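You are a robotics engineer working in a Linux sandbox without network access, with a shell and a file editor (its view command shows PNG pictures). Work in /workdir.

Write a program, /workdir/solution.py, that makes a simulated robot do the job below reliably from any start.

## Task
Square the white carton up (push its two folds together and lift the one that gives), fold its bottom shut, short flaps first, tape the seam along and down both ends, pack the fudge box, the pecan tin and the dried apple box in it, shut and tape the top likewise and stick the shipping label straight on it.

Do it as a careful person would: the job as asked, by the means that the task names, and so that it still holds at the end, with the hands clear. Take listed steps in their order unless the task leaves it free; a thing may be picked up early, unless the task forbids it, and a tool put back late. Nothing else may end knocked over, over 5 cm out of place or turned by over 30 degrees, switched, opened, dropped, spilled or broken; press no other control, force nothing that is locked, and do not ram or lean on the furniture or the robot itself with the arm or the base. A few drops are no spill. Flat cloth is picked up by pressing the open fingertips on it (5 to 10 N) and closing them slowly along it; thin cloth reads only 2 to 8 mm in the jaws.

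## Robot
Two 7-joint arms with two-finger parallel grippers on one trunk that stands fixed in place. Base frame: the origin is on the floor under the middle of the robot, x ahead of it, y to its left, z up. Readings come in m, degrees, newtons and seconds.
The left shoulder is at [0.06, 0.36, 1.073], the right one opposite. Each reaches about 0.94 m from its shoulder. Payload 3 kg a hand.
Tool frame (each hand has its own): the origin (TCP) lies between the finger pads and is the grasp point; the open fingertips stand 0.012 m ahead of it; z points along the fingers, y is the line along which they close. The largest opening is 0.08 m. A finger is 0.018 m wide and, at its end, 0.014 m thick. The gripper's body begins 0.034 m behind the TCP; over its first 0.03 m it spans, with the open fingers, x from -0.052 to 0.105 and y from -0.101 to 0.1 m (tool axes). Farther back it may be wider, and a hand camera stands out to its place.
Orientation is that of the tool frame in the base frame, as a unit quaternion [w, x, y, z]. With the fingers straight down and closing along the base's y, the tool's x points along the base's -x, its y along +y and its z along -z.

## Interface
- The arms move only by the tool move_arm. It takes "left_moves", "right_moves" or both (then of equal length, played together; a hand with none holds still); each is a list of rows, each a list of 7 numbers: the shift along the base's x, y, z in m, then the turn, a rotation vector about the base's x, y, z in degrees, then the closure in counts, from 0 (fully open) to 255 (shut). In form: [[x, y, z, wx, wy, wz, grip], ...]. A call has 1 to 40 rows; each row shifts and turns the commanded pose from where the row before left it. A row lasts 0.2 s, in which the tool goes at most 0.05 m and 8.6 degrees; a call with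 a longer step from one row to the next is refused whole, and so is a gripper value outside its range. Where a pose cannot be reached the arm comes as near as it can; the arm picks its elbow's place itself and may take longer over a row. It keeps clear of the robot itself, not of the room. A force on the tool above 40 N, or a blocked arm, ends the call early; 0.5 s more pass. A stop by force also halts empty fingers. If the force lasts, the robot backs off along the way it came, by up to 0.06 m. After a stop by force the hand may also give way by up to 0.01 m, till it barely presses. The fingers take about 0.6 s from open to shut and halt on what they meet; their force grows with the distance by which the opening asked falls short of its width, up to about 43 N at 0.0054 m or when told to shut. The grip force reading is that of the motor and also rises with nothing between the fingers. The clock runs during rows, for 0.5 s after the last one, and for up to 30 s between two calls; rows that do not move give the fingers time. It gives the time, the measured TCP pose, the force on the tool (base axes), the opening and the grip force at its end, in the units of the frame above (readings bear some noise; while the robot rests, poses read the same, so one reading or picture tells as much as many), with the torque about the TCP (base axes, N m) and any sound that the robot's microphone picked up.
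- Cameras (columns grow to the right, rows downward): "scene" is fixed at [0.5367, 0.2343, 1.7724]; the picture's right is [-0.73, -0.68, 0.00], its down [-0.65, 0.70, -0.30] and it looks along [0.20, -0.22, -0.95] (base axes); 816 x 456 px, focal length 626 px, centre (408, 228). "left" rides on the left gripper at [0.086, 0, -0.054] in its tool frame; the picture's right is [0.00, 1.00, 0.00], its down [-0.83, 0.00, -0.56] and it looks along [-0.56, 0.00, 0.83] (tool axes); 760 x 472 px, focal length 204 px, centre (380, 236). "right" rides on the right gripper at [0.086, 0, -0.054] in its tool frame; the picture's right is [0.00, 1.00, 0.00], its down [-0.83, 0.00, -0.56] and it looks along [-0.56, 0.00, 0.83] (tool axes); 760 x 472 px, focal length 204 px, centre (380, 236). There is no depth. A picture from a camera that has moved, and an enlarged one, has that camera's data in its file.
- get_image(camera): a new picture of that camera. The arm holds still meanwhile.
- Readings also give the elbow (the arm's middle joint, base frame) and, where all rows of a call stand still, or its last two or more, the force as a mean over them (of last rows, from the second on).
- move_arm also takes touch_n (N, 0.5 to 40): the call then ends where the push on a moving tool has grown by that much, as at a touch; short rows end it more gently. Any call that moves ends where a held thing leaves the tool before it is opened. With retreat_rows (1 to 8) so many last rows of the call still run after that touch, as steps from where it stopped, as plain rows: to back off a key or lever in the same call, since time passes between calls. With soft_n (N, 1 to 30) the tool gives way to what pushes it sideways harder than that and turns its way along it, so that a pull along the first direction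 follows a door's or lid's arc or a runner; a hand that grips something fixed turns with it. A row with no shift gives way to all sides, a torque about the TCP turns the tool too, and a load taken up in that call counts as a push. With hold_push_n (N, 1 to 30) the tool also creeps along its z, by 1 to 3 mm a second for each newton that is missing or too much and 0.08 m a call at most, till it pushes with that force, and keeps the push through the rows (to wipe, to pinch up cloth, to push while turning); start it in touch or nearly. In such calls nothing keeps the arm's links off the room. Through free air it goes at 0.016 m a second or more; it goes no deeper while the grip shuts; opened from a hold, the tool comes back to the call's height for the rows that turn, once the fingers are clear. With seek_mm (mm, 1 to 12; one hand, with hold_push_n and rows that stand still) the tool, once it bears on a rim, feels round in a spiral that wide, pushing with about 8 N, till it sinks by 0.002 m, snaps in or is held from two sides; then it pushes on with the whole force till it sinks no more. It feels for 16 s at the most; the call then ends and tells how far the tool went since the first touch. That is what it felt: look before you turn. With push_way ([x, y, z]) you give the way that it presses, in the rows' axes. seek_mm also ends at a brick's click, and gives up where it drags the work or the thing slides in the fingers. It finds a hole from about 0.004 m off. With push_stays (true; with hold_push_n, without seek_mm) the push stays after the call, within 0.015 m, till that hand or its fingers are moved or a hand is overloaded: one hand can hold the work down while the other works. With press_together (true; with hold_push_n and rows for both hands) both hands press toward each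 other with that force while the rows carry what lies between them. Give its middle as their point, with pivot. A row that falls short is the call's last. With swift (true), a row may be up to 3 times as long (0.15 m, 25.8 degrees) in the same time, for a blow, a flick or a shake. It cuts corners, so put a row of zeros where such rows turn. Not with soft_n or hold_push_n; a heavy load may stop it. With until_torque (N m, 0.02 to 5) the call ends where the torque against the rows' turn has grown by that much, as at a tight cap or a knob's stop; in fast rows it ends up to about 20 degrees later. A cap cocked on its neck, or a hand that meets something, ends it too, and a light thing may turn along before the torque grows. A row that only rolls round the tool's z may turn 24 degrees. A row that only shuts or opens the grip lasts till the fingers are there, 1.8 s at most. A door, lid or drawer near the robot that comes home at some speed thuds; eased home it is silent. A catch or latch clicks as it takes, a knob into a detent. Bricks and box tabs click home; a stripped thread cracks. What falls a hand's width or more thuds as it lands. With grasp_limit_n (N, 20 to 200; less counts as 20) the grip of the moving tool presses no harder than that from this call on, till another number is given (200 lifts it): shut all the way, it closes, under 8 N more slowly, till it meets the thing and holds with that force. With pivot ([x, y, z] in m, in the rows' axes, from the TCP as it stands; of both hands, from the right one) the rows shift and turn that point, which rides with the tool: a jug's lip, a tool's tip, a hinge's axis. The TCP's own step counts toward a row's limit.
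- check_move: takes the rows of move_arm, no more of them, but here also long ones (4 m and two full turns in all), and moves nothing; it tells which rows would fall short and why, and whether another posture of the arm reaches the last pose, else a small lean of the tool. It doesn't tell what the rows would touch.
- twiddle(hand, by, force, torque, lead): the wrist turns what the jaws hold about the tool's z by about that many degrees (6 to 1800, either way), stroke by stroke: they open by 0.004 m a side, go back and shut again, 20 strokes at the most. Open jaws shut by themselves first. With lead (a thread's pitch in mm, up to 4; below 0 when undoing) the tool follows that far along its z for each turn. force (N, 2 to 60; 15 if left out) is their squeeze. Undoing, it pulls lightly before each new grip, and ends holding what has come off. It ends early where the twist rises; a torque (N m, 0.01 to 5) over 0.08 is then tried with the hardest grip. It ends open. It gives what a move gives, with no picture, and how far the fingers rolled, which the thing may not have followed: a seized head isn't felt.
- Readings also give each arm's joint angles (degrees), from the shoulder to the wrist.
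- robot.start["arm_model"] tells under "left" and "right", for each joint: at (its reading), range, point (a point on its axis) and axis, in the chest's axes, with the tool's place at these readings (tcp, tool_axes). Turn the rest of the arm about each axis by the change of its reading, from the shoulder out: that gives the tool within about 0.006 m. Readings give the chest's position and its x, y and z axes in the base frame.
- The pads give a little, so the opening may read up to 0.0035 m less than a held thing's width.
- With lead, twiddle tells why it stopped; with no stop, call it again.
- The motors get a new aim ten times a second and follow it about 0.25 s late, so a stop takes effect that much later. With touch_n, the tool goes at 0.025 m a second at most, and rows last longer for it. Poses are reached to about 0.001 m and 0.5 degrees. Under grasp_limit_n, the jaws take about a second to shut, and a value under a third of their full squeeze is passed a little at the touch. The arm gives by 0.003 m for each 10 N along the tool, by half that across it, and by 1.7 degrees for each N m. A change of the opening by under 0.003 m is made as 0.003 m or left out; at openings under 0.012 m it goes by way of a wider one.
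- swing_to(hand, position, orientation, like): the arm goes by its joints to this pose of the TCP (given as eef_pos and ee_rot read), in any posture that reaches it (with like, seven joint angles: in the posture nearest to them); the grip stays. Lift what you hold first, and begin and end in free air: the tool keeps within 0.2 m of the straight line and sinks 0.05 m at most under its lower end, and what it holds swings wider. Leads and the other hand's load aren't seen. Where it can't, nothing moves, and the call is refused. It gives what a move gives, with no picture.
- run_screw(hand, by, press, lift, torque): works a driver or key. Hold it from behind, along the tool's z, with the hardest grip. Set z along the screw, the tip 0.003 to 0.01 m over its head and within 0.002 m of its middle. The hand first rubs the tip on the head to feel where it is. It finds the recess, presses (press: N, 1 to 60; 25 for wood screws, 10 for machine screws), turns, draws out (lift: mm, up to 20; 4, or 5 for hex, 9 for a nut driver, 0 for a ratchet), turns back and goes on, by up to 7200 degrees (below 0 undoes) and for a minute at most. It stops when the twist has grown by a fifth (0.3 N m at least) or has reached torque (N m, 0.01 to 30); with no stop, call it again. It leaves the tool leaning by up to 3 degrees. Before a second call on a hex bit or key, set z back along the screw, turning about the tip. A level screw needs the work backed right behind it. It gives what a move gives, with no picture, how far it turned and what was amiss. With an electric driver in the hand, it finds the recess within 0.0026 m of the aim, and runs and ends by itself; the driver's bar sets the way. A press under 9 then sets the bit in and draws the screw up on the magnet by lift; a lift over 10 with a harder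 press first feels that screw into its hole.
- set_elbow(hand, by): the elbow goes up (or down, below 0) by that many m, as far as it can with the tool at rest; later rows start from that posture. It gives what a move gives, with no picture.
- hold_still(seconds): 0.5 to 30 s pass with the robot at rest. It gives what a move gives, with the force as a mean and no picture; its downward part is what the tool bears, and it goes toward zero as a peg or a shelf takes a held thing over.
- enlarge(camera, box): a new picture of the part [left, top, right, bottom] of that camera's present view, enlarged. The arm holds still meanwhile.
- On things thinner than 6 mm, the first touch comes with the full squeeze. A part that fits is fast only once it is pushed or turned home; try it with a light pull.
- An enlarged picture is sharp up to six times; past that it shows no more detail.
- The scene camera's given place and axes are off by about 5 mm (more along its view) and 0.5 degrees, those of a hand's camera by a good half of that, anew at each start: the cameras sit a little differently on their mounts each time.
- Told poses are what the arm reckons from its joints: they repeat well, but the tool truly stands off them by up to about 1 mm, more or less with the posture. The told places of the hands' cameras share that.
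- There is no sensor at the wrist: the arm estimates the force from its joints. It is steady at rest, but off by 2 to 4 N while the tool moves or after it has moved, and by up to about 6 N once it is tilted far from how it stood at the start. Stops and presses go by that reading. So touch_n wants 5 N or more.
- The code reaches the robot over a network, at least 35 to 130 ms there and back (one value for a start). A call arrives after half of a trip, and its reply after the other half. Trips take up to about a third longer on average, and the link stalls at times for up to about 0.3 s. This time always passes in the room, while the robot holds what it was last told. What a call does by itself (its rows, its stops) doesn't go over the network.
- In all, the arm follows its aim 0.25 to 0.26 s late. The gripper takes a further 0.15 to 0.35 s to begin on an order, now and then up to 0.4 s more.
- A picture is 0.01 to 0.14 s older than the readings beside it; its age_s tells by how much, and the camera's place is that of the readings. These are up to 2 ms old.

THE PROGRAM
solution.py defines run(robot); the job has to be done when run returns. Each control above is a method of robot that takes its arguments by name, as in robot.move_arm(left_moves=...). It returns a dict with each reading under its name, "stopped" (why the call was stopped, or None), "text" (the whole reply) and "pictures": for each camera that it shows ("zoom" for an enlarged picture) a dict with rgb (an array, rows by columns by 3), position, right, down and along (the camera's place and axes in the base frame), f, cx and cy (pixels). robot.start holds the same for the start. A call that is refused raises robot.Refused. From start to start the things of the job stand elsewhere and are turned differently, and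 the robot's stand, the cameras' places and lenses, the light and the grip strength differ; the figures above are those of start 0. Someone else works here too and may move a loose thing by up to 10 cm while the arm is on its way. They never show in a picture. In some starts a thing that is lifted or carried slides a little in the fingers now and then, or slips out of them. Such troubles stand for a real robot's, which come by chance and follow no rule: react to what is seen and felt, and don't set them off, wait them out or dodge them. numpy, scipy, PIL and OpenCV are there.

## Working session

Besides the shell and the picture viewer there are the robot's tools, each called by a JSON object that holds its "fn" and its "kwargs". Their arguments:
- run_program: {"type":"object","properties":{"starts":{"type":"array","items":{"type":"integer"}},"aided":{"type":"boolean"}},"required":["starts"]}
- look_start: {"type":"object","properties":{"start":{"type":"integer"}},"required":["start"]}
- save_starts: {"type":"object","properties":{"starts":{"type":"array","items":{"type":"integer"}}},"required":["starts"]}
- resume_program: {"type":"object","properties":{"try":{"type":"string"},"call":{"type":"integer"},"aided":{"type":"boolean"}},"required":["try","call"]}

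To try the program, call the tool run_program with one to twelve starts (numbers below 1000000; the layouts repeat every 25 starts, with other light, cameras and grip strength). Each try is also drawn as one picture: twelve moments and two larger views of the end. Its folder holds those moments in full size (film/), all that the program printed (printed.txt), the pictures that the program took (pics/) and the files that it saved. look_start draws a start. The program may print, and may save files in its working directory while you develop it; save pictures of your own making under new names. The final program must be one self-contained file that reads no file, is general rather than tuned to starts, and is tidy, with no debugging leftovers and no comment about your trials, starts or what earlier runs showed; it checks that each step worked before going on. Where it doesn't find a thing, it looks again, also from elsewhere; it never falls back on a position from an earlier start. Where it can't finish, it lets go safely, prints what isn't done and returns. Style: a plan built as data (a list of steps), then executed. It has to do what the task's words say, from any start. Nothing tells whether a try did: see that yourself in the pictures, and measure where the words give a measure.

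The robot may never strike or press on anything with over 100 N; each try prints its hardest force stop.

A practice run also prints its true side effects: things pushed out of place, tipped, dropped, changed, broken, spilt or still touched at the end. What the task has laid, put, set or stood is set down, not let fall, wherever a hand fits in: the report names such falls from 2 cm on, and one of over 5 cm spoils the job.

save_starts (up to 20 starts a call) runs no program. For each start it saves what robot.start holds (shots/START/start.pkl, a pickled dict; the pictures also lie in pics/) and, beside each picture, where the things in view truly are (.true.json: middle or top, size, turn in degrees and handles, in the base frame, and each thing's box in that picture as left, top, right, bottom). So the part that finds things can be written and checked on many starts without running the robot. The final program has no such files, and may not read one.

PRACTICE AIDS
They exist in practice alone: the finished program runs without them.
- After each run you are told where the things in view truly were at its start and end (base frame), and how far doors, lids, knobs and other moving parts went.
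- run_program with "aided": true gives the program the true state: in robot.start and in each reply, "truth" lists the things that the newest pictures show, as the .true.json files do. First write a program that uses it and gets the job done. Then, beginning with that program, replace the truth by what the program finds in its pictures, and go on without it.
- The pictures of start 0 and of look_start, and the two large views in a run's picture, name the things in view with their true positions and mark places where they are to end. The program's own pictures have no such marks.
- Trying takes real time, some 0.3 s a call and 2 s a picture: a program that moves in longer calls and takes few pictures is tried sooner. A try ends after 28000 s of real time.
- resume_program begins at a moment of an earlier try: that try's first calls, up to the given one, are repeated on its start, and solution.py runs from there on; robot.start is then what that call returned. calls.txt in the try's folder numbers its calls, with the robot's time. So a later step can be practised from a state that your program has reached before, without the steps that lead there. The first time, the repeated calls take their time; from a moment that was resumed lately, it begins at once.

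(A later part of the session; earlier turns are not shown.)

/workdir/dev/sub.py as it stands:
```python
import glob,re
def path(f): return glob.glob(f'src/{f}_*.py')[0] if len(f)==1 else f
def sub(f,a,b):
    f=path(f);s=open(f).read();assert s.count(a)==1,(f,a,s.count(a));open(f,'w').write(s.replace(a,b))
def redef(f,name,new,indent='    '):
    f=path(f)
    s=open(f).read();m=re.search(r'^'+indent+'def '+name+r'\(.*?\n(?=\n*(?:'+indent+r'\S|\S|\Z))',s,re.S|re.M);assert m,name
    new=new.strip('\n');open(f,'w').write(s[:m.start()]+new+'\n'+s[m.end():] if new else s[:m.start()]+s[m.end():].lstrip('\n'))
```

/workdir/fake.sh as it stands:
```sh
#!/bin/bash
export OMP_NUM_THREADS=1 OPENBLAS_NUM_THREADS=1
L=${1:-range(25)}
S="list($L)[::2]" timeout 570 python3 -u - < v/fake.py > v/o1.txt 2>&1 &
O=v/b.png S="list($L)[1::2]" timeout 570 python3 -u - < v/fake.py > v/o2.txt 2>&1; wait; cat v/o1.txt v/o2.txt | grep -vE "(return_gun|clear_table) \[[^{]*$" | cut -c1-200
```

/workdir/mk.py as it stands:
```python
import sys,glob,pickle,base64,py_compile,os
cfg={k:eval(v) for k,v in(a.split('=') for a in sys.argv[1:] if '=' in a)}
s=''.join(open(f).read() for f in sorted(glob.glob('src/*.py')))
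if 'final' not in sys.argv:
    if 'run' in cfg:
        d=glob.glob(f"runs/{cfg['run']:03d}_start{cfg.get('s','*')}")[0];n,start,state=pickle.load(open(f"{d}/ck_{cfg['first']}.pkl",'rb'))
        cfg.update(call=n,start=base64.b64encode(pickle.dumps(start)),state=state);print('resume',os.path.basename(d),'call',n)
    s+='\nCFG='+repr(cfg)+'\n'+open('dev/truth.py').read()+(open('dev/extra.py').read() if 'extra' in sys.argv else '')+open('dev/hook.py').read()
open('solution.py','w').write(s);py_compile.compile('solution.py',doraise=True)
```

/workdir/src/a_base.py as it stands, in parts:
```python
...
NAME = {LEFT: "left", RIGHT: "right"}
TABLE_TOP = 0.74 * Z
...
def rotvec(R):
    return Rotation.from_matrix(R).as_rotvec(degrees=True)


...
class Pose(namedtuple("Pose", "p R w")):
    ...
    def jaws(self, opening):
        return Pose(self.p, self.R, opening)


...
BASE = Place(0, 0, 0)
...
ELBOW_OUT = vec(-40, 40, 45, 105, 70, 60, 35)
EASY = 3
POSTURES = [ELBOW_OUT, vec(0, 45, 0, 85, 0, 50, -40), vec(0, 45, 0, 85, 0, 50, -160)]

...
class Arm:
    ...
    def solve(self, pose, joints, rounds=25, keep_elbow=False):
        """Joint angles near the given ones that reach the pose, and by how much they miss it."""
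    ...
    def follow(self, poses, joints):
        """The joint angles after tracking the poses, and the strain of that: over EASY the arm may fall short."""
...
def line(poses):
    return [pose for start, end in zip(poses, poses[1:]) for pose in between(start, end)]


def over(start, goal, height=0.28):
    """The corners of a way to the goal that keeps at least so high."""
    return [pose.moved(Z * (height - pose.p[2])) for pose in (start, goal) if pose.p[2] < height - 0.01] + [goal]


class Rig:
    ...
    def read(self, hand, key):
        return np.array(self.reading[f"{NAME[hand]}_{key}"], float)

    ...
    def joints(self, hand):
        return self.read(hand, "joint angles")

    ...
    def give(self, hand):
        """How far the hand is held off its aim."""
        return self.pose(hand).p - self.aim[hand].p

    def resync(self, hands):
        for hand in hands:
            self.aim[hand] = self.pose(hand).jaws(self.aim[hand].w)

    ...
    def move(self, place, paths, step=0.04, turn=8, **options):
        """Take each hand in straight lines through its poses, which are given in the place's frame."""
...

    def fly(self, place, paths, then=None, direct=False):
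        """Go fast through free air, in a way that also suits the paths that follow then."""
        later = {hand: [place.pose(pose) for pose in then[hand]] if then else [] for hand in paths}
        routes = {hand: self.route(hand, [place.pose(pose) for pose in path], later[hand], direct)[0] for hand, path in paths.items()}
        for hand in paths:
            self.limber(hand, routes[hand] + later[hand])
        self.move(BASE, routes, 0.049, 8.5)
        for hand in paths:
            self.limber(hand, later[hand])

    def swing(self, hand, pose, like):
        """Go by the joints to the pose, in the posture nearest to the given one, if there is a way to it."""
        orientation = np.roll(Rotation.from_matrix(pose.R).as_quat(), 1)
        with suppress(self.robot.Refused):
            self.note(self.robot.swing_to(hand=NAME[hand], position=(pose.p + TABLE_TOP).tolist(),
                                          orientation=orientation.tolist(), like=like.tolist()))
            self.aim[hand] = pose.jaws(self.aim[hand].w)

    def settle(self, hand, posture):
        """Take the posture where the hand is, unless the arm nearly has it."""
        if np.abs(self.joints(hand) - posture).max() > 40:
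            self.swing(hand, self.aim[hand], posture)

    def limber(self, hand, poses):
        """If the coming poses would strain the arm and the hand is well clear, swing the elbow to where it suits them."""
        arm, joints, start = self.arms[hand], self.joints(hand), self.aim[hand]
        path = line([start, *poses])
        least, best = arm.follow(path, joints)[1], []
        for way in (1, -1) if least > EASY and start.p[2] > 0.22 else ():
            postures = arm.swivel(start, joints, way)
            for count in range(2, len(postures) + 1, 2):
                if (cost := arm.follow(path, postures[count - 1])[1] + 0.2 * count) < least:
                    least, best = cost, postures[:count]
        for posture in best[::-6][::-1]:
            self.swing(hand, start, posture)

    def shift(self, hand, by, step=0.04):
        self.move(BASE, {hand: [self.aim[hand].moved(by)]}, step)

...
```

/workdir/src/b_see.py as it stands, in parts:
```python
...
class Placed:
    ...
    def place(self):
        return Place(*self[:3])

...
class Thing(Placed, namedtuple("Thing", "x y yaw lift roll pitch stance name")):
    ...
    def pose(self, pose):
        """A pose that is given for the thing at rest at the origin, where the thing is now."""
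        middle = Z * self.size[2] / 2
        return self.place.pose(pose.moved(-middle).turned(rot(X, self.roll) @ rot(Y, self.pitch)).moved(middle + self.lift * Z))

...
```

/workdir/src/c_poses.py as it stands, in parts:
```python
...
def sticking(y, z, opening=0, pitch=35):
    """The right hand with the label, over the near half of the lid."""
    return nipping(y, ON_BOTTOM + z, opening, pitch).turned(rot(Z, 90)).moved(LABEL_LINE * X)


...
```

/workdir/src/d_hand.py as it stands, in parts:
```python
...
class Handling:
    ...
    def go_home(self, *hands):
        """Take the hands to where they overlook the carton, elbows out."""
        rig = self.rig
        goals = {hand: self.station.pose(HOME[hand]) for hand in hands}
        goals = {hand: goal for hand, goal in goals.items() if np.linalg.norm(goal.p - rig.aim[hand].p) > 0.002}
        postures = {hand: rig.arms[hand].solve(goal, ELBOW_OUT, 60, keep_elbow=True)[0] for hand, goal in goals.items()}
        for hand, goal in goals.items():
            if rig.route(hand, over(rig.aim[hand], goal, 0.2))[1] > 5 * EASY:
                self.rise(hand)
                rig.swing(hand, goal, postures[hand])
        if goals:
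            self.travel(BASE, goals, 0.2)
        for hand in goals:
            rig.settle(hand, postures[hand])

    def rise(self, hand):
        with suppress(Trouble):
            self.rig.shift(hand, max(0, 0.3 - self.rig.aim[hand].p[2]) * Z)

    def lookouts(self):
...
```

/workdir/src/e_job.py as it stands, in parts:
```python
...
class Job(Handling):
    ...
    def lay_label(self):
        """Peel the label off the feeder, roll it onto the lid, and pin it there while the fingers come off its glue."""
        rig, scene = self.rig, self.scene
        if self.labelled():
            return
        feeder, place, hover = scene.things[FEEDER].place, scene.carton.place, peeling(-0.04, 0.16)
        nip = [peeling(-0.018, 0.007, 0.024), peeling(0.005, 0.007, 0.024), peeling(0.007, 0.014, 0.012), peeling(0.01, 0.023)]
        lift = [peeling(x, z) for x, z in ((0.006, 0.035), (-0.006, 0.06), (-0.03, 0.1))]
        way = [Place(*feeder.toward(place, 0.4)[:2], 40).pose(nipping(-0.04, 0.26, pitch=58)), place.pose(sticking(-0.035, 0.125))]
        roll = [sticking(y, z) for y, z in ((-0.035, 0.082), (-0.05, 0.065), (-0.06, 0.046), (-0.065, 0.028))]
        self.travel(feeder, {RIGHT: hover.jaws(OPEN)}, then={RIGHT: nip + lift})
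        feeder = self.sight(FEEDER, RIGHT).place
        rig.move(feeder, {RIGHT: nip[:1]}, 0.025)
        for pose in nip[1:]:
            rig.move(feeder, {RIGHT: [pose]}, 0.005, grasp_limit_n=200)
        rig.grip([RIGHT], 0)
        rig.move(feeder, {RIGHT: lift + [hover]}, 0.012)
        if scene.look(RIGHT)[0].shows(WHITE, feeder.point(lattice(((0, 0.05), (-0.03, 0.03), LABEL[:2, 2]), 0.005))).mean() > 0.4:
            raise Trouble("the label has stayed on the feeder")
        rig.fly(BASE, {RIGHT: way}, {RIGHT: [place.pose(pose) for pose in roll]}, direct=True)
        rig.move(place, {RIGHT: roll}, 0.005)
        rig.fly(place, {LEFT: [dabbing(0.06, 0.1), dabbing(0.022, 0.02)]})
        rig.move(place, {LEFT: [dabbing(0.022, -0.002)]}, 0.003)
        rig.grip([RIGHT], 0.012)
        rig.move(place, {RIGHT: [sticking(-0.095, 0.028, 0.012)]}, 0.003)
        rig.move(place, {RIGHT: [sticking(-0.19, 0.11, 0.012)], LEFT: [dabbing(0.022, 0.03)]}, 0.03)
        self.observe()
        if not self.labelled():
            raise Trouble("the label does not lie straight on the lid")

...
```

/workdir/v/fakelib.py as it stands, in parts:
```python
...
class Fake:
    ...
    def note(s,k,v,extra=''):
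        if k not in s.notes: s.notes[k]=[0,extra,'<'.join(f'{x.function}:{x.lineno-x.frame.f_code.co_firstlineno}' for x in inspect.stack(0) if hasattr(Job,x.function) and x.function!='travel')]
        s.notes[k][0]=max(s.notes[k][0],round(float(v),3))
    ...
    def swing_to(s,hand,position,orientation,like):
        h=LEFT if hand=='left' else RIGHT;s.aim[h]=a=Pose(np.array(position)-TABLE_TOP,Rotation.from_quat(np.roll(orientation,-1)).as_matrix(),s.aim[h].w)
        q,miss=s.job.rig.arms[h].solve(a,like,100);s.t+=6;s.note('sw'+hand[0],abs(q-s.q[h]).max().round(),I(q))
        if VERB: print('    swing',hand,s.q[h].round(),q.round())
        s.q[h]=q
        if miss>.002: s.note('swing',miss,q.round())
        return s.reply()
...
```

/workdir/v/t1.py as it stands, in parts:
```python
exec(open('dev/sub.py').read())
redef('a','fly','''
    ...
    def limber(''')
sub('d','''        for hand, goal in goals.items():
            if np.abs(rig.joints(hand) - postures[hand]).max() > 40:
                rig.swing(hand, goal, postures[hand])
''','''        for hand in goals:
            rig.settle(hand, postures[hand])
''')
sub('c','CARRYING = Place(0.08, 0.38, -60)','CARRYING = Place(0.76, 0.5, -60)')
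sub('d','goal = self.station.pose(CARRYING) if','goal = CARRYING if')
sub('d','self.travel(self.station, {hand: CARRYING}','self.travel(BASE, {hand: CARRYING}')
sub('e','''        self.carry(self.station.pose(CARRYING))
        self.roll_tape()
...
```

```bash
cd /workdir && python3 - <<'E'
exec(open('dev/sub.py').read())
redef('a','fly','''
    def fly(self, place, paths, then=None, direct=False):
        """Go fast through free air, in a way that also suits the paths that follow then."""
        routes, later = {}, {}
        for hand, path in paths.items():
            later[hand] = [place.pose(pose) for pose in then[hand]] if then else []
            route = self.route(hand, [place.pose(pose) for pose in path], later[hand], direct)[0]
            self.limber(hand, route + later[hand])
            routes[hand] = self.vault(hand, route, later[hand])
        self.move(BASE, routes, 0.049, 8.5)
        for hand, route in routes.items():
            if np.linalg.norm(self.give(hand)) > 0.006 or np.linalg.norm(rotvec(self.pose(hand).R.T @ route[-1].R)) > 2.5:
                self.resync([hand])
                self.move(BASE, {hand: route[-1:]})
            self.limber(hand, later[hand])
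''')
redef('a','swing','''
    def swing(self, hand, pose, like):
        """Go by the joints to the pose, in the posture nearest to the given one; tell whether there was a way to it."""
        orientation = np.roll(Rotation.from_matrix(pose.R).as_quat(), 1)
        try:
            self.note(self.robot.swing_to(hand=NAME[hand], position=(pose.p + TABLE_TOP).tolist(),
                                          orientation=orientation.tolist(), like=like.tolist()))
        except self.robot.Refused:
            return False
        self.aim[hand] = pose.jaws(self.aim[hand].w)
        return True
''')
sub('a','''    def shift(self, hand''','''    def vault(self, hand, route, later):
        """If the route is too much for the arm, go by the joints over its high part. Give what is left of it."""
        arm, high = self.arms[hand], [index for index, pose in enumerate(route) if pose.p[2] > CLEAR]
        later = line([route[-1], *later])
        strain = arm.follow(route + later, self.joints(hand))[1]
        if not high or strain < 2 * EASY:
            return route
        rest = route[high[-1]:]
        postures = [arm.solve(rest[0], start, 60)[0] for start in POSTURES]
        strains = [arm.follow(rest + later, posture)[1] for posture in postures]
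        if min(strains) > strain / 2:
            return route
        self.move(BASE, {hand: route[:high[0] + 1]}, 0.049, 8.5)
        return rest if self.swing(hand, rest[0], postures[np.argmin(strains)]) else route[high[0]:]

    def shift(self, hand''')
sub('a','start.p[2] > 0.22','start.p[2] > CLEAR')
sub('a','EASY = 3\n','EASY, CLEAR = 3, 0.22\n')
sub('d','''        postures = {hand: rig.arms[hand].solve(goal, ELBOW_OUT, 60, keep_elbow=True)[0] for hand, goal in goals.items()}
        for hand, goal in goals.items():
            if rig.route(hand, over(rig.aim[hand], goal, 0.2))[1] > 5 * EASY:
                self.rise(hand)
                rig.swing(hand, goal, postures[hand])
''','')
sub('d','''        for hand in goals:
            rig.settle(hand, postures[hand])

    def rise(self, hand):
        with suppress(Trouble):
            self.rig.shift(hand, max(0, 0.3 - self.rig.aim[hand].p[2]) * Z)
''','''        for hand, goal in goals.items():
            rig.settle(hand, rig.arms[hand].solve(goal, ELBOW_OUT, 60, keep_elbow=True)[0])
''')
sub('d','''            self.rise(hand)
''','''            with suppress(Trouble):
                rig.shift(hand, max(0, 0.3 - rig.aim[hand].p[2]) * Z)
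''')
sub('e','sticking(-0.035, 0.125)','sticking(-0.035, 0.16)')
E
./fake.sh
```

```text
0 station [0.675 0.125 0.   ] D 0.783
   t 690 11 swings 1l 3l 10l 18l
2 station [0.615 0.17  0.   ] D 0.767
   1 clear_table EXC Trouble("the dried apple box can't be reached")
   t 16 4 swings
4 station [0.67 0.13 0.  ] D 0.782
   t 720 10 swings 1l 1r 2l 3l 10l 14r
6 station [0.655 0.16  0.   ] D 0.79
   t 778 12 swings 1l 10l 14r 20l
8 station [0.67 0.13 0.  ] D 0.782
   t 724 11 swings 1l 1r 3l 10l 14r
10 station [0.675 0.065 0.   ] D 0.748
   t 720 12 swings 1l 2l 3l 6l 8l 10l 15r 18l 20l
12 station [ 0.68  0.12 -5.  ] D 0.784
   t 689 11 swings 1l 2l 7r 10l 12l 15r
14 station [0.635 0.075 0.   ] D 0.721
   t 728 12 swings 1l 2l 3l 10l 18l 20l 21r
16 station [0.65  0.165 0.   ] D 0.79
   t 759 12 swings 1l 10l 15r 20l
18 station [ 0.655  0.175 10.   ] D 0.8
   5 fold_long_flaps  {'missr': [0.008, '[16 50 8 86 90 81 117] 0.105', 'fold_long_flaps:18']}
   20 tape_half  {'missl': [0.002, '[-76 -0 75 138 162 23 -132] 0.385', 'roll_tape:19<tape_half:10']}
   t 766 13 swings 1l 2l 3l 5r 8l 10l 18l 20l
20 station [  0.625   0.31  -10.   ] D 0.876
   11 spread_short_flaps  {'jumpr': [41.441, '[62 39 -22 86 45 42 117]', 'spread_short_flaps:4']}
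   12 spread_long_flaps  {'missl': [0.012, '[-30 87 47 27 16 113 99] -0.008', 'spread_long_flaps:14']}
   13 pack EXC Trouble("the fudge box can't be reached")
   t 432 13 swings 1l 2r 11r
22 station [0.62  0.195 0.   ] D 0.788
   t 735 11 swings 1l 1r 3l
24 station [0.66 0.14 0.  ] D 0.781
   t 708 11 swings 1l 1r 3l 7r 10l 15r
1 station [0.68 0.12 0.  ] D 0.784
   t 696 11 swings 1l 1r 3l 6l 8l 10l 18l 20l
3 station [0.655 0.13  0.   ] D 0.771
   t 760 12 swings 1l 1r 2l 3l 8l 10l 14r 18l
5 station [0.67  0.085 0.   ] D 0.755
   15 pack  {'jumpr': [38.903, '[-107 -9 103 133 28 40 110]', 'approach:9<pack:5']}
   t 740 12 swings 1l 1r 3l 6l 10l 15r 18l
7 station [0.645 0.185 5.   ] D 0.8
   t 749 13 swings 1l 2l 3l 7r 10l 15r
9 station [0.67 0.13 0.  ] D 0.782
   t 729 11 swings 1l 1r 3l 7r 10l 14r 19l 20l
11 station [0.69 0.14 0.  ] D 0.804
   2 square_up  {'missl': [0.004, '[-25 88 34 27 -5 86 60] -0.005', 'square_up:17']}
   t 752 12 swings 1l 2r 15r
13 station [0.68 0.18 0.  ] D 0.822
   t 725 12 swings 1l 2l 10l
15 station [ 0.67  0.13 -5.  ] D 0.782
   21 lay_label  {'jumpr': [36.167, '[-37 25 49 124 -63 4 -55]', 'lay_label:19']}
   t 772 12 swings 1l 3l 7r 10l 21r
17 station [0.595 0.22  0.   ] D 0.789
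   t 701 11 swings 1l 3l 7l 20l
19 station [0.67 0.13 0.  ] D 0.782
   t 786 12 swings 1l 2l 3l 10l 23l
21 station [ 0.67  0.13 -5.  ] D 0.782
   t 741 11 swings 1l 1r 10l 15r
23 station [0.685 0.1   5.   ] D 0.776
   21 lay_label  {'jumpr': [36.615, '[-48 -2 64 146 3 -6 -26]', 'lay_label:10']}
   t 765 12 swings 1l 1r 2l 6l 8l 10l 18l 20l 21r
```

```bash
cd /workdir && python3 mk.py truth=2 tol=15 fmax=32
```

```text
(no output)
```

{"fn": "run_program", "kwargs": {"starts": [0,4,6,10,11,15,18,23], "aided": true}}

```text
start 0: the program ran to its end; ended at 557 s after 315 calls; force stops 0; side effects: none; picture: runs/061_start0/film.png
truly, at the start (base frame, m): fudge box middle [0.613, -0.236, 0.758], turned -86.0 degrees; white carton inside top [0.684, 0.22, 0.818], turned -93.0 degrees; pecan tin middle [0.697, -0.245, 0.771], turned 3.0 degrees; dried apple box middle [0.693, -0.442, 0.76], turned -48.0 degrees; shipping label middle [0.823, -0.25, 0.815], turned -90.0 degrees; white carton front bottom flap middle [0.64, 0.222, 0.742], turned to 0.0 degrees (shut 90.0, open 0.0); white carton left bottom flap middle [0.645, 0.257, 0.748], turned to 0.0 degrees (shut 90.0, open 0.0); white carton back bottom flap middle [0.633, 0.072, 0.751], turned to 0.0 degrees (shut 90.0, open 0.0); white carton right bottom flap middle [0.635, 0.037, 0.744], turned to -0.0 degrees (shut 90.0, open 0.0); white carton left wall middle [0.73, 0.253, 0.748], turned to 2.0 degrees (shut 90.0, open 0.0); white carton back wall middle [0.722, 0.068, 0.751], turned to 178.0 degrees (shut 90.0, open 0.0); white carton right wall middle [0.72, 0.033, 0.744], turned to 2.0 degrees (shut 90.0, open 0.0); white carton left top flap middle [0.815, 0.249,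 0.748], turned to 0.0 degrees (shut 90.0, open 0.0); white carton front top flap middle [0.817, 0.214, 0.742], turned to 0.0 degrees (shut 90.0, open 0.0); blue tape gun middle [0.742, 0.438, 0.769], turned -5.0 degrees; white carton back top flap middle [0.81, 0.064, 0.751], turned to 0.0 degrees (shut 90.0, open 0.0)
truly, at the end (base frame, m): white carton middle [0.596, 0.128, 0.792], turned 89.0 degrees; fudge box middle [0.662, 0.081, 0.765], turned 0.0 degrees; white carton inside top [0.673, 0.126, 0.748], turned 89.0 degrees; pecan tin middle [0.663, 0.171, 0.778], turned 17.0 degrees; dried apple box middle [0.667, -0.091, 0.76], turned 55.0 degrees; shipping label middle [0.823, -0.25, 0.815], turned -90.0 degrees; white carton right top flap middle [0.674, 0.275, 0.856], turned to -63.7 degrees (shut 90.0, open 0.0); white carton left top flap middle [0.672, -0.016, 0.857], turned to -62.9 degrees (shut 90.0, open 0.0); white carton right wall middle [0.675, 0.241, 0.792], turned to 87.4 degrees (shut 90.0, open 0.0); white carton left wall middle [0.671, 0.018, 0.792], turned to 87.4 degrees (shut 90.0, open 0.0); white carton back top flap middle [0.758, 0.131, 0.88], turned to -12.8 degrees (shut 90.0, open 0.0); white carton front top flap middle [0.576, 0.128, 0.875], turned to -32.3 degrees (shut 90.0, open 0.0); blue tape gun middle [0.71, 0.532, 0.769], turned -23.0 degrees; white carton right bottom flap middle [0.676, 0.203, 0.746], turned to 89.9 degrees (shut 90.0, open 0.0); white carton left bottom flap middle [0.67, 0.056, 0.746], turned to 89.9 degrees (shut 90.0, open 0.0); white carton back wall middle [0.75, 0.131, 0.792], turned to 92.6 degrees (shut 90.0, open 0.0)
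truly, parts that move: white carton front bottom flap turns from 90 (shut) to 0 (open) degrees: 0 at the start, -3.7 to 90.3 on the way, 90.2 at the end; white carton left bottom flap turns from 90 (shut) to 0 (open) degrees: 0 at the start, 0 to 106.8 on the way, 89.9 at the end; white carton back bottom flap turns from 90 (shut) to 0 (open) degrees: 0 at the start, -1.8 to 90.3 on the way, 90.2 at the end; white carton right bottom flap turns from 90 (shut) to 0 (open) degrees: -0 at the start, -0 to 107.1 on the way, 89.9 at the end; white carton left wall turns from 90 (shut) to 0 (open) degrees: 2 at the start, 2 to 93.7 on the way, 87.4 at the end; white carton back wall turns from 90 (shut) to 0 (open) degrees: 178 at the start, 86.3 to 178 on the way, 92.6 at the end; white carton right wall turns from 90 (shut) to 0 (open) degrees: 2 at the start, 2 to 87.5 on the way, 87.4 at the end; white carton left top flap turns from 90 (shut) to 0 (open) degrees: 0 at the start, -124.8 to 0 on the way, -62.9 at the end

start 4: the program ran to its end; ended at 806 s after 427 calls; force stops 0; side effects: none; picture: runs/061_start4/film.png
truly, at the start (base frame, m): fudge box middle [0.615, -0.163, 0.758], turned -93.0 degrees; white carton inside top [0.717, 0.188, 0.818], turned -97.0 degrees; pecan tin middle [0.81, -0.303, 0.771], turned -7.0 degrees; dried apple box middle [0.56, -0.269, 0.76], turned 176.0 degrees; shipping label middle [0.822, -0.202, 0.815], turned -97.0 degrees; white carton left bottom flap middle [0.681, 0.227, 0.748], turned to 0.0 degrees (shut 90.0, open 0.0); white carton front bottom flap middle [0.673, 0.193, 0.742], turned to 0.0 degrees (shut 90.0, open 0.0); white carton left wall middle [0.766, 0.218, 0.748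], turned to 2.0 degrees (shut 90.0, open 0.0); white carton back bottom flap middle [0.656, 0.044, 0.751], turned to 0.0 degrees (shut 90.0, open 0.0); white carton right bottom flap middle [0.656, 0.009, 0.744], turned to -0.0 degrees (shut 90.0, open 0.0); white carton left top flap middle [0.85, 0.208, 0.748], turned to 0.0 degrees (shut 90.0, open 0.0); white carton back wall middle [0.744, 0.034, 0.751], turned to 178.0 degrees (shut 90.0, open 0.0); white carton front top flap middle [0.85, 0.172, 0.742], turned to 0.0 degrees (shut 90.0, open 0.0); label feeder middle [0.848, -0.205, 0.777], turned -97.0 degrees; white carton right wall middle [0.74, -0.001, 0.744], turned to 2.0 degrees (shut 90.0, open 0.0); blue tape gun middle [0.826, 0.491, 0.769], turned -12.0 degrees
truly, at the end (base frame, m): white carton middle [0.75, 0.124, 0.792], turned -91.0 degrees; shipping label middle [0.652, 0.112, 0.845], turned -1.0 degrees; white carton left top flap middle [0.675, 0.195, 0.839], turned to 90.0 degrees (shut 90.0, open 0.0); white carton right top flap middle [0.671, 0.048, 0.839], turned to 90.0 degrees (shut 90.0, open 0.0); white carton left wall middle [0.674, 0.234, 0.792], turned to 87.4 degrees (shut 90.0, open 0.0); white carton right wall middle [0.672, 0.01, 0.792], turned to 87.4 degrees (shut 90.0, open 0.0); white carton back top flap middle [0.634, 0.119, 0.843], turned to 90.3 degrees (shut 90.0, open 0.0); white carton front top flap middle [0.712, 0.125, 0.843], turned to 90.3 degrees (shut 90.0, open 0.0); blue tape gun middle [0.821, 0.486, 0.769], turned -14.0 degrees; white carton back wall middle [0.596, 0.119, 0.792], turned to 92.6 degrees (shut 90.0, open 0.0); label feeder middle [0.848, -0.205, 0.777], turned -97.0 degrees;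 white carton back bottom flap middle [0.634, 0.119, 0.742], turned to 90.0 degrees (shut 90.0, open 0.0); white carton front bottom flap middle [0.712, 0.125, 0.742], turned to 90.0 degrees (shut 90.0, open 0.0)
truly, parts that move: white carton left bottom flap turns from 90 (shut) to 0 (open) degrees: 0 at the start, 0 to 106.5 on the way, 89.7 at the end; white carton front bottom flap turns from 90 (shut) to 0 (open) degrees: 0 at the start, -2.2 to 90.3 on the way, 90 at the end; white carton left wall turns from 90 (shut) to 0 (open) degrees: 2 at the start, 2 to 93.6 on the way, 87.4 at the end; white carton back bottom flap turns from 90 (shut) to 0 (open) degrees: 0 at the start, -1.2 to 90.3 on the way, 90 at the end; white carton right bottom flap turns from 90 (shut) to 0 (open) degrees: -0 at the start, -0 to 108 on the way, 89.7 at the end; white carton left top flap turns from 90 (shut) to 0 (open) degrees: 0 at the start, -125.7 to 101.1 on the way, 90 at the end; white carton back wall turns from 90 (shut) to 0 (open) degrees: 178 at the start, 86.4 to 178 on the way, 92.6 at the end; white carton front top flap turns from 90 (shut) to 0 (open) degrees: 0 at the start, -36.4 to 90.3 on the way, 90.3 at the end

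start 6: the program ran to its end; ended at 626 s after 345 calls; force stops 0; side effects: none; picture: runs/061_start6/film.png
truly, at the start (base frame, m): fudge box middle [0.694, -0.095, 0.758], turned -122.0 degrees; white carton inside top [0.597, 0.328, 0.818], turned -61.0 degrees; pecan tin middle [0.701, 0.02, 0.771], turned -169.0 degrees; dried apple box middle [0.828, -0.119, 0.76], turned 141.0 degrees; shipping label middle [0.856, 0.036, 0.815], turned -61.0 degrees; white carton left bottom flap middle [0.545, 0.338, 0.748], turned to 0.0 degrees (shut 90.0, open 0.0); white carton left wall middle [0.619, 0.38, 0.748], turned to 2.0 degrees (shut 90.0, open 0.0); white carton front bottom flap middle [0.559, 0.306, 0.742], turned to 0.0 degrees (shut 90.0, open 0.0); white carton left top flap middle [0.693, 0.422, 0.748], turned to 0.0 degrees (shut 90.0, open 0.0); white carton front top flap middle [0.713, 0.393, 0.742], turned to 0.0 degrees (shut 90.0, open 0.0); white carton back bottom flap middle [0.632, 0.175, 0.751], turned to 0.0 degrees (shut 90.0, open 0.0); white carton back wall middle [0.71, 0.219, 0.751], turned to 178.0 degrees (shut 90.0, open 0.0); white carton right bottom flap middle [0.653, 0.147, 0.744], turned to -0.0 degrees (shut 90.0, open 0.0); white carton back top flap middle [0.787, 0.262, 0.751], turned to 0.0 degrees (shut 90.0, open 0.0); blue tape gun middle [0.709, 0.618, 0.769], turned 8.0 degrees
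truly, at the end (base frame, m): white carton middle [0.575, 0.17, 0.866], turned -73.0 degrees; fudge box middle [0.52, 0.671, 0.758], turned -122.0 degrees; white carton inside top [0.648, 0.192, 0.911], turned -73.0 degrees; pecan tin middle [0.702, -0.231, 0.771], turned -168.0 degrees; dried apple box middle [0.821, -0.13, 0.76], turned 111.0 degrees; shipping label middle [0.856, 0.036, 0.815], turned -61.0 degrees; white carton left bottom flap middle [0.627, 0.259, 0.913], turned to 90.0 degrees (shut 90.0, open 0.0); white carton left wall middle [0.617, 0.296, 0.866], turned to 87.4 degrees (shut 90.0, open 0.0); white carton right bottom flap middle [0.672, 0.119, 0.913], turned to 90.0 degrees (shut 90.0, open 0.0); white carton right wall middle [0.681, 0.082, 0.866], turned to 87.4 degrees (shut 90.0, open 0.0); white carton back bottom flap middle [0.687, 0.197, 0.917], turned to 90.3 degrees (shut 90.0, open 0.0); white carton front bottom flap middle [0.611, 0.181, 0.917], turned to 90.3 degrees (shut 90.0, open 0.0); white carton left top flap middle [0.617, 0.296, 0.782], turned to 0.1 degrees (shut 90.0, open 0.0); white carton back wall middle [0.724, 0.208, 0.866], turned to 92.6 degrees (shut 90.0, open 0.0); blue tape gun middle [0.706, 0.605, 0.786], turned -43.0 degrees; white carton right top flap middle [0.681, 0.082, 0.782], turned to 0.1 degrees (shut 90.0, open 0.0)
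truly, parts that move: white carton left bottom flap turns from 90 (shut) to 0 (open) degrees: 0 at the start, 0 to 109.7 on the way, 90 at the end; white carton left wall turns from 90 (shut) to 0 (open) degrees: 2 at the start, 2 to 94 on the way, 87.4 at the end; white carton front bottom flap turns from 90 (shut) to 0 (open) degrees: 0 at the start, -3.5 to 90.3 on the way, 90.3 at the end; white carton left top flap turns from 90 (shut) to 0 (open) degrees: 0 at the start, 0 to 0.2 on the way, 0.1 at the end; white carton front top flap turns from 90 (shut) to 0 (open) degrees: 0 at the start, -0.1 to 3.2 on the way, 1.9 at the end; white carton back bottom flap turns from 90 (shut) to 0 (open) degrees: 0 at the start, -3 to 90.3 on the way, 90.3 at the end; white carton back wall turns from 90 (shut) to 0 (open) degrees: 178 at the start, 86 to 178 on the way, 92.6 at the end; white carton right bottom flap turns from 90 (shut) to 0 (open) degrees: -0 at the start, -0 to 105.5 on the way, 90 at the end

start 10: the program ran to its end; ended at 935 s after 495 calls; force stops 0; side effects: none; picture: runs/061_start10/film.png
truly, at the start (base frame, m): fudge box middle [0.633, -0.282, 0.758], turned 72.0 degrees; white carton inside top [0.684, 0.137, 0.818], turned -103.0 degrees; pecan tin middle [0.803, -0.396, 0.771], turned -93.0 degrees; dried apple box middle [0.589, -0.49, 0.76], turned 102.0 degrees; shipping label middle [0.771, -0.23, 0.815], turned -104.0 degrees; white carton left bottom flap middle [0.652, 0.18, 0.748], turned to 0.0 degrees (shut 90.0, open 0.0); white carton front bottom flap middle [0.641, 0.147, 0.742], turned to 0.0 degrees (shut 90.0, open 0.0); white carton left wall middle [0.735, 0.161, 0.748], turned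 to 2.0 degrees (shut 90.0, open 0.0); white carton left top flap middle [0.818, 0.143, 0.748], turned to 0.0 degrees (shut 90.0, open 0.0); white carton front top flap middle [0.814, 0.107, 0.742], turned to 0.0 degrees (shut 90.0, open 0.0); white carton back bottom flap middle [0.608, 0.0, 0.751], turned to 0.0 degrees (shut 90.0, open 0.0); white carton back wall middle [0.694, -0.019, 0.751], turned to 178.0 degrees (shut 90.0, open 0.0); white carton right bottom flap middle [0.604, -0.035, 0.744], turned to -0.0 degrees (shut 90.0, open 0.0); blue tape gun middle [0.909, 0.344, 0.769], turned -23.0 degrees; white carton right wall middle [0.686, -0.054, 0.744], turned to 2.0 degrees (shut 90.0, open 0.0); white carton back top flap middle [0.781, -0.039, 0.751], turned to 0.0 degrees (shut 90.0, open 0.0)
truly, at the end (base frame, m): white carton middle [0.756, 0.064, 0.792], turned -92.0 degrees; shipping label middle [0.65, 0.052, 0.845], turned -3.0 degrees; white carton left top flap middle [0.684, 0.138, 0.839], turned to 90.0 degrees (shut 90.0, open 0.0); white carton right top flap middle [0.674, -0.009, 0.839], turned to 90.0 degrees (shut 90.0, open 0.0); white carton left wall middle [0.683, 0.176, 0.792], turned to 87.4 degrees (shut 90.0, open 0.0); white carton right wall middle [0.674, -0.047, 0.792], turned to 87.4 degrees (shut 90.0, open 0.0); white carton back top flap middle [0.64, 0.063, 0.843], turned to 90.3 degrees (shut 90.0, open 0.0); white carton front top flap middle [0.718, 0.066, 0.843], turned to 90.3 degrees (shut 90.0, open 0.0); label feeder middle [0.796, -0.236, 0.777], turned -104.0 degrees; blue tape gun middle [0.905, 0.348, 0.769], turned -22.0 degrees; white carton back wall middle [0.602, 0.064, 0.792], turned to 92.6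 degrees (shut 90.0, open 0.0); white carton front bottom flap middle [0.718, 0.066, 0.742], turned to 90.0 degrees (shut 90.0, open 0.0)
truly, parts that move: white carton left bottom flap turns from 90 (shut) to 0 (open) degrees: 0 at the start, 0 to 108.8 on the way, 89.7 at the end; white carton front bottom flap turns from 90 (shut) to 0 (open) degrees: 0 at the start, -3.6 to 90.3 on the way, 90 at the end; white carton left wall turns from 90 (shut) to 0 (open) degrees: 2 at the start, 2 to 93.3 on the way, 87.4 at the end; white carton left top flap turns from 90 (shut) to 0 (open) degrees: 0 at the start, -125.9 to 101.1 on the way, 90 at the end; white carton front top flap turns from 90 (shut) to 0 (open) degrees: 0 at the start, -36.3 to 90.3 on the way, 90.3 at the end; white carton back bottom flap turns from 90 (shut) to 0 (open) degrees: 0 at the start, -1.2 to 90.3 on the way, 90 at the end; white carton back wall turns from 90 (shut) to 0 (open) degrees: 178 at the start, 86.7 to 178 on the way, 92.6 at the end; white carton right bottom flap turns from 90 (shut) to 0 (open) degrees: -0 at the start, -0 to 107.2 on the way, 89.7 at the end

start 11: the program ran to its end; ended at 257 s after 112 calls; force stops 0; side effects: none; picture: runs/061_start11/film.png
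truly, at the start (base frame, m): fudge box middle [0.7, -0.147, 0.758], turned -40.0 degrees; white carton inside top [0.729, 0.366, 0.818], turned -104.0 degrees; pecan tin middle [0.871, 0.015, 0.771], turned -132.0 degrees; dried apple box middle [0.774, -0.267, 0.76], turned -175.0 degrees; shipping label middle [0.924, -0.132, 0.815], turned -98.0 degrees; white carton front bottom flap middle [0.686, 0.376, 0.742], turned to 0.0 degrees (shut 90.0, open 0.0); white carton left bottom flap middle [0.698, 0.41, 0.748], turned to 0.0 degrees (shut 90.0, open 0.0); white carton back bottom flap middle [0.65, 0.231, 0.751], turned to 0.0 degrees (shut 90.0, open 0.0); white carton right bottom flap middle [0.646, 0.196, 0.744], turned to -0.0 degrees (shut 90.0, open 0.0); white carton left wall middle [0.781, 0.389, 0.748], turned to 2.0 degrees (shut 90.0, open 0.0); white carton back wall middle [0.736, 0.21, 0.751], turned to 178.0 degrees (shut 90.0, open 0.0); white carton right wall middle [0.728, 0.175, 0.744], turned to 2.0 degrees (shut 90.0, open 0.0)
truly, at the end (base frame, m): fudge box middle [0.699, -0.391, 0.758], turned -41.0 degrees; white carton inside top [0.74, 0.425, 0.819], turned -106.0 degrees; pecan tin middle [0.64, -0.249, 0.771], turned -133.0 degrees; dried apple box middle [0.774, -0.267, 0.76], turned -175.0 degrees; shipping label middle [0.924, -0.132, 0.815], turned -98.0 degrees; white carton left wall middle [0.794, 0.451, 0.77], turned to 18.7 degrees (shut 90.0, open 0.0); white carton left bottom flap middle [0.712, 0.474, 0.769], turned to 0.7 degrees (shut 90.0, open 0.0); white carton left top flap middle [0.876, 0.428, 0.769], turned to 0.6 degrees (shut 90.0, open 0.0); blue tape gun middle [0.869, 0.652, 0.769], turned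 -21.0 degrees; white carton front bottom flap middle [0.698, 0.437, 0.742], turned to -0.0 degrees (shut 90.0, open 0.0); white carton front top flap middle [0.869, 0.389, 0.742], turned to -0.0 degrees (shut 90.0, open 0.0); white carton back wall middle [0.745, 0.276, 0.794], turned to 161.3 degrees (shut 90.0, open 0.0); white carton right wall middle [0.734, 0.238, 0.766], turned to 18.7 degrees (shut 90.0, open 0.0); white carton back bottom flap middle [0.659, 0.3, 0.795], turned to -1.2 degrees (shut 90.0, open 0.0); white carton back top flap middle [0.83, 0.252, 0.794], turned to 0.3 degrees (shut 90.0, open 0.0); white carton right top flap middle [0.816, 0.215, 0.766], turned to 0.1 degrees (shut 90.0, open 0.0)
truly, parts that move: white carton front bottom flap turns from 90 (shut) to 0 (open) degrees: 0 at the start, 0 to 0 on the way, -0 at the end; white carton left bottom flap turns from 90 (shut) to 0 (open) degrees: 0 at the start, 0 to 0.7 on the way, 0.7 at the end; white carton back bottom flap turns from 90 (shut) to 0 (open) degrees: 0 at the start, -1.2 to 0 on the way, -1.2 at the end; white carton right bottom flap turns from 90 (shut) to 0 (open) degrees: -0 at the start, -0 to 1.1 on the way, 1.1 at the end; white carton left wall turns from 90 (shut) to 0 (open) degrees: 2 at the start, 2 to 54.9 on the way, 18.7 at the end; white carton back wall turns from 90 (shut) to 0 (open) degrees: 178 at the start, 125.1 to 178 on the way, 161.3 at the end; white carton right wall turns from 90 (shut) to 0 (open) degrees: 2 at the start, 2 to 54.9 on the way, 18.7 at the end; white carton left top flap turns from 90 (shut) to 0 (open) degrees: 0 at the start, 0 to 0.6 on the way, 0.6 at the end

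start 15: the program ran to its end; ended at 796 s after 416 calls; force stops 0; side effects: none; picture: runs/061_start15/film.png
truly, at the start (base frame, m): fudge box middle [0.62, -0.094, 0.758], turned 163.0 degrees; white carton inside top [0.601, 0.25, 0.818], turned -91.0 degrees; pecan tin middle [0.784, -0.069, 0.771], turned -39.0 degrees; dried apple box middle [0.604, -0.257, 0.76], turned 79.0 degrees; shipping label middle [0.754, -0.209, 0.815], turned -73.0 degrees; label feeder middle [0.778, -0.201, 0.777], turned -73.0 degrees; white carton left bottom flap middle [0.562, 0.286, 0.748], turned to 0.0 degrees (shut 90.0, open 0.0); white carton front bottom flap middle [0.557, 0.251, 0.742], turned to 0.0 degrees (shut 90.0, open 0.0); white carton left wall middle [0.647, 0.285, 0.748], turned to 2.0 degrees (shut 90.0, open 0.0); white carton left top flap middle [0.731, 0.284, 0.748], turned to 0.0 degrees (shut 90.0, open 0.0); white carton front top flap middle [0.735, 0.249, 0.742], turned to 0.0 degrees (shut 90.0, open 0.0); white carton back bottom flap middle [0.555, 0.101, 0.751], turned to 0.0 degrees (shut 90.0, open 0.0); white carton back wall middle [0.644, 0.1, 0.751], turned to 178.0 degrees (shut 90.0, open 0.0); white carton right bottom flap middle [0.559, 0.066, 0.744], turned to -0.0 degrees (shut 90.0, open 0.0); white carton right wall middle [0.643, 0.065, 0.744], turned to 2.0 degrees (shut 90.0, open 0.0); blue tape gun middle [0.812, 0.464, 0.769], turned -14.0 degrees
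truly, at the end (base frame, m): white carton middle [0.293, 0.202, 0.052], turned 46.0 degrees; shipping label middle [0.754, -0.209, 0.815], turned -73.0 degrees; blue tape gun middle [0.856, 0.502, 0.769], turned -32.0 degrees; label feeder middle [0.778, -0.201, 0.777], turned -73.0 degrees
truly, parts that move: white carton left bottom flap turns from 90 (shut) to 0 (open) degrees: 0 at the start, 0 to 109.4 on the way, 89.7 at the end; white carton front bottom flap turns from 90 (shut) to 0 (open) degrees: 0 at the start, -2.6 to 90.3 on the way, 90 at the end; white carton left wall turns from 90 (shut) to 0 (open) degrees: 2 at the start, 2 to 92.3 on the way, 87.4 at the end; white carton left top flap turns from 90 (shut) to 0 (open) degrees: 0 at the start, -127.2 to 101.3 on the way, 90 at the end; white carton front top flap turns from 90 (shut) to 0 (open) degrees: 0 at the start, -36.3 to 90.3 on the way, 90.3 at the end; white carton back bottom flap turns from 90 (shut) to 0 (open) degrees: 0 at the start, -2.3 to 90.3 on the way, 90 at the end; white carton back wall turns from 90 (shut) to 0 (open) degrees: 178 at the start, 87.7 to 178 on the way, 92.6 at the end; white carton right bottom flap turns from 90 (shut) to 0 (open) degrees: -0 at the start, -0 to 108.1 on the way, 89.7 at the end

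start 18: the program ran to its end; ended at 458 s after 266 calls; force stops 0; side effects: none; picture: runs/061_start18/film.png
truly, at the start (base frame, m): fudge box middle [0.859, -0.114, 0.758], turned -53.0 degrees; white carton inside top [0.604, 0.412, 0.818], turned -82.0 degrees; pecan tin middle [0.763, 0.104, 0.771], turned -73.0 degrees; dried apple box middle [0.74, -0.175, 0.76], turned 114.0 degrees; shipping label middle [0.896, 0.067, 0.815], turned -78.0 degrees; white carton left bottom flap middle [0.559, 0.441, 0.748], turned to 0.0 degrees (shut 90.0, open 0.0); white carton front bottom flap middle [0.56, 0.406, 0.742], turned to 0.0 degrees (shut 90.0, open 0.0); white carton left wall middle [0.643, 0.453, 0.748], turned to 2.0 degrees (shut 90.0, open 0.0); white carton back bottom flap middle [0.58, 0.257, 0.751], turned to 0.0 degrees (shut 90.0, open 0.0); white carton right bottom flap middle [0.589, 0.223, 0.744], turned to -0.0 degrees (shut 90.0, open 0.0); white carton left top flap middle [0.728, 0.464, 0.748], turned to 0.0 degrees (shut 90.0, open 0.0); white carton back wall middle [0.668, 0.269, 0.751], turned to 178.0 degrees (shut 90.0, open 0.0); white carton front top flap middle [0.736, 0.43, 0.742], turned to 0.0 degrees (shut 90.0, open 0.0); blue tape gun middle [0.657, 0.67, 0.769], turned 12.0 degrees; white carton right wall middle [0.673, 0.234, 0.744], turned to 2.0 degrees (shut 90.0, open 0.0); white carton back top flap middle [0.756, 0.281, 0.751], turned to 0.0 degrees (shut 90.0, open 0.0)
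truly, at the end (base frame, m): white carton middle [0.507, 0.17, 0.86], turned -74.0 degrees; fudge box middle [0.842, -0.267, 0.758], turned -54.0 degrees; white carton inside top [0.579, 0.19, 0.908], turned -74.0 degrees; pecan tin middle [0.881, 0.309, 0.771], turned -72.0 degrees; shipping label middle [0.896, 0.067, 0.815], turned -78.0 degrees; white carton right bottom flap middle [0.601, 0.117, 0.91], turned to 90.0 degrees (shut 90.0, open 0.0); white carton right wall middle [0.612, 0.08, 0.863], turned to 87.4 degrees (shut 90.0, open 0.0); white carton back bottom flap middle [0.618, 0.194, 0.915], turned to 90.3 degrees (shut 90.0, open 0.0); white carton front bottom flap middle [0.542, 0.18, 0.912], turned to 90.2 degrees (shut 90.0, open 0.0); white carton back wall middle [0.656, 0.205, 0.866], turned to 92.6 degrees (shut 90.0, open 0.0); white carton left bottom flap middle [0.558, 0.258, 0.91], turned to 90.0 degrees (shut 90.0, open 0.0); white carton right top flap middle [0.616, 0.082, 0.778], turned to 1.1 degrees (shut 90.0, open 0.0); blue tape gun middle [0.66, 0.63, 0.769], turned -4.0 degrees; white carton left wall middle [0.551, 0.295, 0.863], turned to 87.4 degrees (shut 90.0, open 0.0); white carton back top flap middle [0.661, 0.207, 0.778], turned to -1.2 degrees (shut 90.0, open 0.0); white carton front top flap middle [0.512, 0.171, 0.771], turned to 1.4 degrees (shut 90.0, open 0.0)
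truly, parts that move: white carton left bottom flap turns from 90 (shut) to 0 (open) degrees: 0 at the start, 0 to 109.1 on the way, 90 at the end; white carton front bottom flap turns from 90 (shut) to 0 (open) degrees: 0 at the start, -3.4 to 90.2 on the way, 90.2 at the end; white carton left wall turns from 90 (shut) to 0 (open) degrees: 2 at the start, 2 to 94.2 on the way, 87.4 at the end; white carton back bottom flap turns from 90 (shut) to 0 (open) degrees: 0 at the start, -1.2 to 90.3 on the way, 90.3 at the end; white carton right bottom flap turns from 90 (shut) to 0 (open) degrees: -0 at the start, -0 to 108.5 on the way, 90 at the end; white carton left top flap turns from 90 (shut) to 0 (open) degrees: 0 at the start, 0 to 0.7 on the way, -0 at the end; white carton back wall turns from 90 (shut) to 0 (open) degrees: 178 at the start, 85.8 to 178 on the way, 92.6 at the end; white carton front top flap turns from 90 (shut) to 0 (open) degrees: 0 at the start, 0 to 1.6 on the way, 1.4 at the end

start 23: the program ran to its end; ended at 278 s after 166 calls; force stops 0; side effects: none; picture: runs/061_start23/film.png
truly, at the start (base frame, m): fudge box middle [0.533, -0.323, 0.758], turned -120.0 degrees; white carton inside top [0.664, 0.105, 0.818], turned -106.0 degrees; pecan tin middle [0.549, -0.19, 0.771], turned 29.0 degrees; dried apple box middle [0.662, -0.412, 0.76], turned 108.0 degrees; shipping label middle [0.695, -0.249, 0.815], turned -103.0 degrees; white carton left bottom flap middle [0.635, 0.15, 0.748], turned to 0.0 degrees (shut 90.0, open 0.0); white carton front bottom flap middle [0.622, 0.118, 0.742], turned to 0.0 degrees (shut 90.0, open 0.0); white carton left wall middle [0.717, 0.127, 0.748], turned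 to 2.0 degrees (shut 90.0, open 0.0); white carton left top flap middle [0.798, 0.104, 0.748], turned to 0.0 degrees (shut 90.0, open 0.0); white carton back bottom flap middle [0.581, -0.027, 0.751], turned to 0.0 degrees (shut 90.0, open 0.0); white carton front top flap middle [0.793, 0.069, 0.742], turned to 0.0 degrees (shut 90.0, open 0.0); label feeder middle [0.72, -0.255, 0.777], turned -103.0 degrees; white carton right bottom flap middle [0.575, -0.061, 0.744], turned to -0.0 degrees (shut 90.0, open 0.0); white carton back wall middle [0.666, -0.051, 0.751], turned to 178.0 degrees (shut 90.0, open 0.0); white carton right wall middle [0.656, -0.085, 0.744], turned to 2.0 degrees (shut 90.0, open 0.0); blue tape gun middle [0.822, 0.323, 0.769], turned -18.0 degrees
truly, at the end (base frame, m): white carton middle [0.594, 0.117, 0.866], turned -97.0 degrees; fudge box middle [0.533, -0.323, 0.758], turned -120.0 degrees; white carton inside top [0.67, 0.108, 0.911], turned -97.0 degrees; pecan tin middle [0.549, -0.19, 0.771], turned 29.0 degrees; dried apple box middle [0.66, -0.431, 0.76], turned 78.0 degrees; shipping label middle [0.695, -0.249, 0.815], turned -103.0 degrees; white carton left bottom flap middle [0.677, 0.178, 0.913], turned to 90.0 degrees (shut 90.0, open 0.0); white carton left wall middle [0.683, 0.216, 0.866], turned to 87.4 degrees (shut 90.0, open 0.0); white carton right bottom flap middle [0.662, 0.031, 0.913], turned to 90.0 degrees (shut 90.0, open 0.0); white carton right wall middle [0.656, -0.006, 0.866], turned to 87.4 degrees (shut 90.0, open 0.0); white carton back bottom flap middle [0.708, 0.097, 0.917], turned to 90.3 degrees (shut 90.0, open 0.0); white carton front bottom flap middle [0.632, 0.113, 0.917], turned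 to 90.3 degrees (shut 90.0, open 0.0); white carton left top flap middle [0.683, 0.216, 0.782], turned to -0.1 degrees (shut 90.0, open 0.0); white carton back wall middle [0.746, 0.092, 0.866], turned to 92.6 degrees (shut 90.0, open 0.0); white carton right top flap middle [0.656, -0.006, 0.782], turned to 0.1 degrees (shut 90.0, open 0.0); label feeder middle [0.72, -0.255, 0.777], turned -103.0 degrees
truly, parts that move: white carton left bottom flap turns from 90 (shut) to 0 (open) degrees: 0 at the start, 0 to 109.9 on the way, 90 at the end; white carton front bottom flap turns from 90 (shut) to 0 (open) degrees: 0 at the start, -3 to 90.3 on the way, 90.3 at the end; white carton left wall turns from 90 (shut) to 0 (open) degrees: 2 at the start, 2 to 95 on the way, 87.4 at the end; white carton left top flap turns from 90 (shut) to 0 (open) degrees: 0 at the start, -0.1 to 0 on the way, -0.1 at the end; white carton back bottom flap turns from 90 (shut) to 0 (open) degrees: 0 at the start, -1.2 to 90.3 on the way, 90.3 at the end; white carton front top flap turns from 90 (shut) to 0 (open) degrees: 0 at the start, 0 to 1.6 on the way, 1.2 at the end; white carton right bottom flap turns from 90 (shut) to 0 (open) degrees: -0 at the start, -0 to 105.5 on the way, 90 at the end; white carton back wall turns from 90 (shut) to 0 (open) degrees: 178 at the start, 85 to 178 on the way, 92.6 at the end
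```

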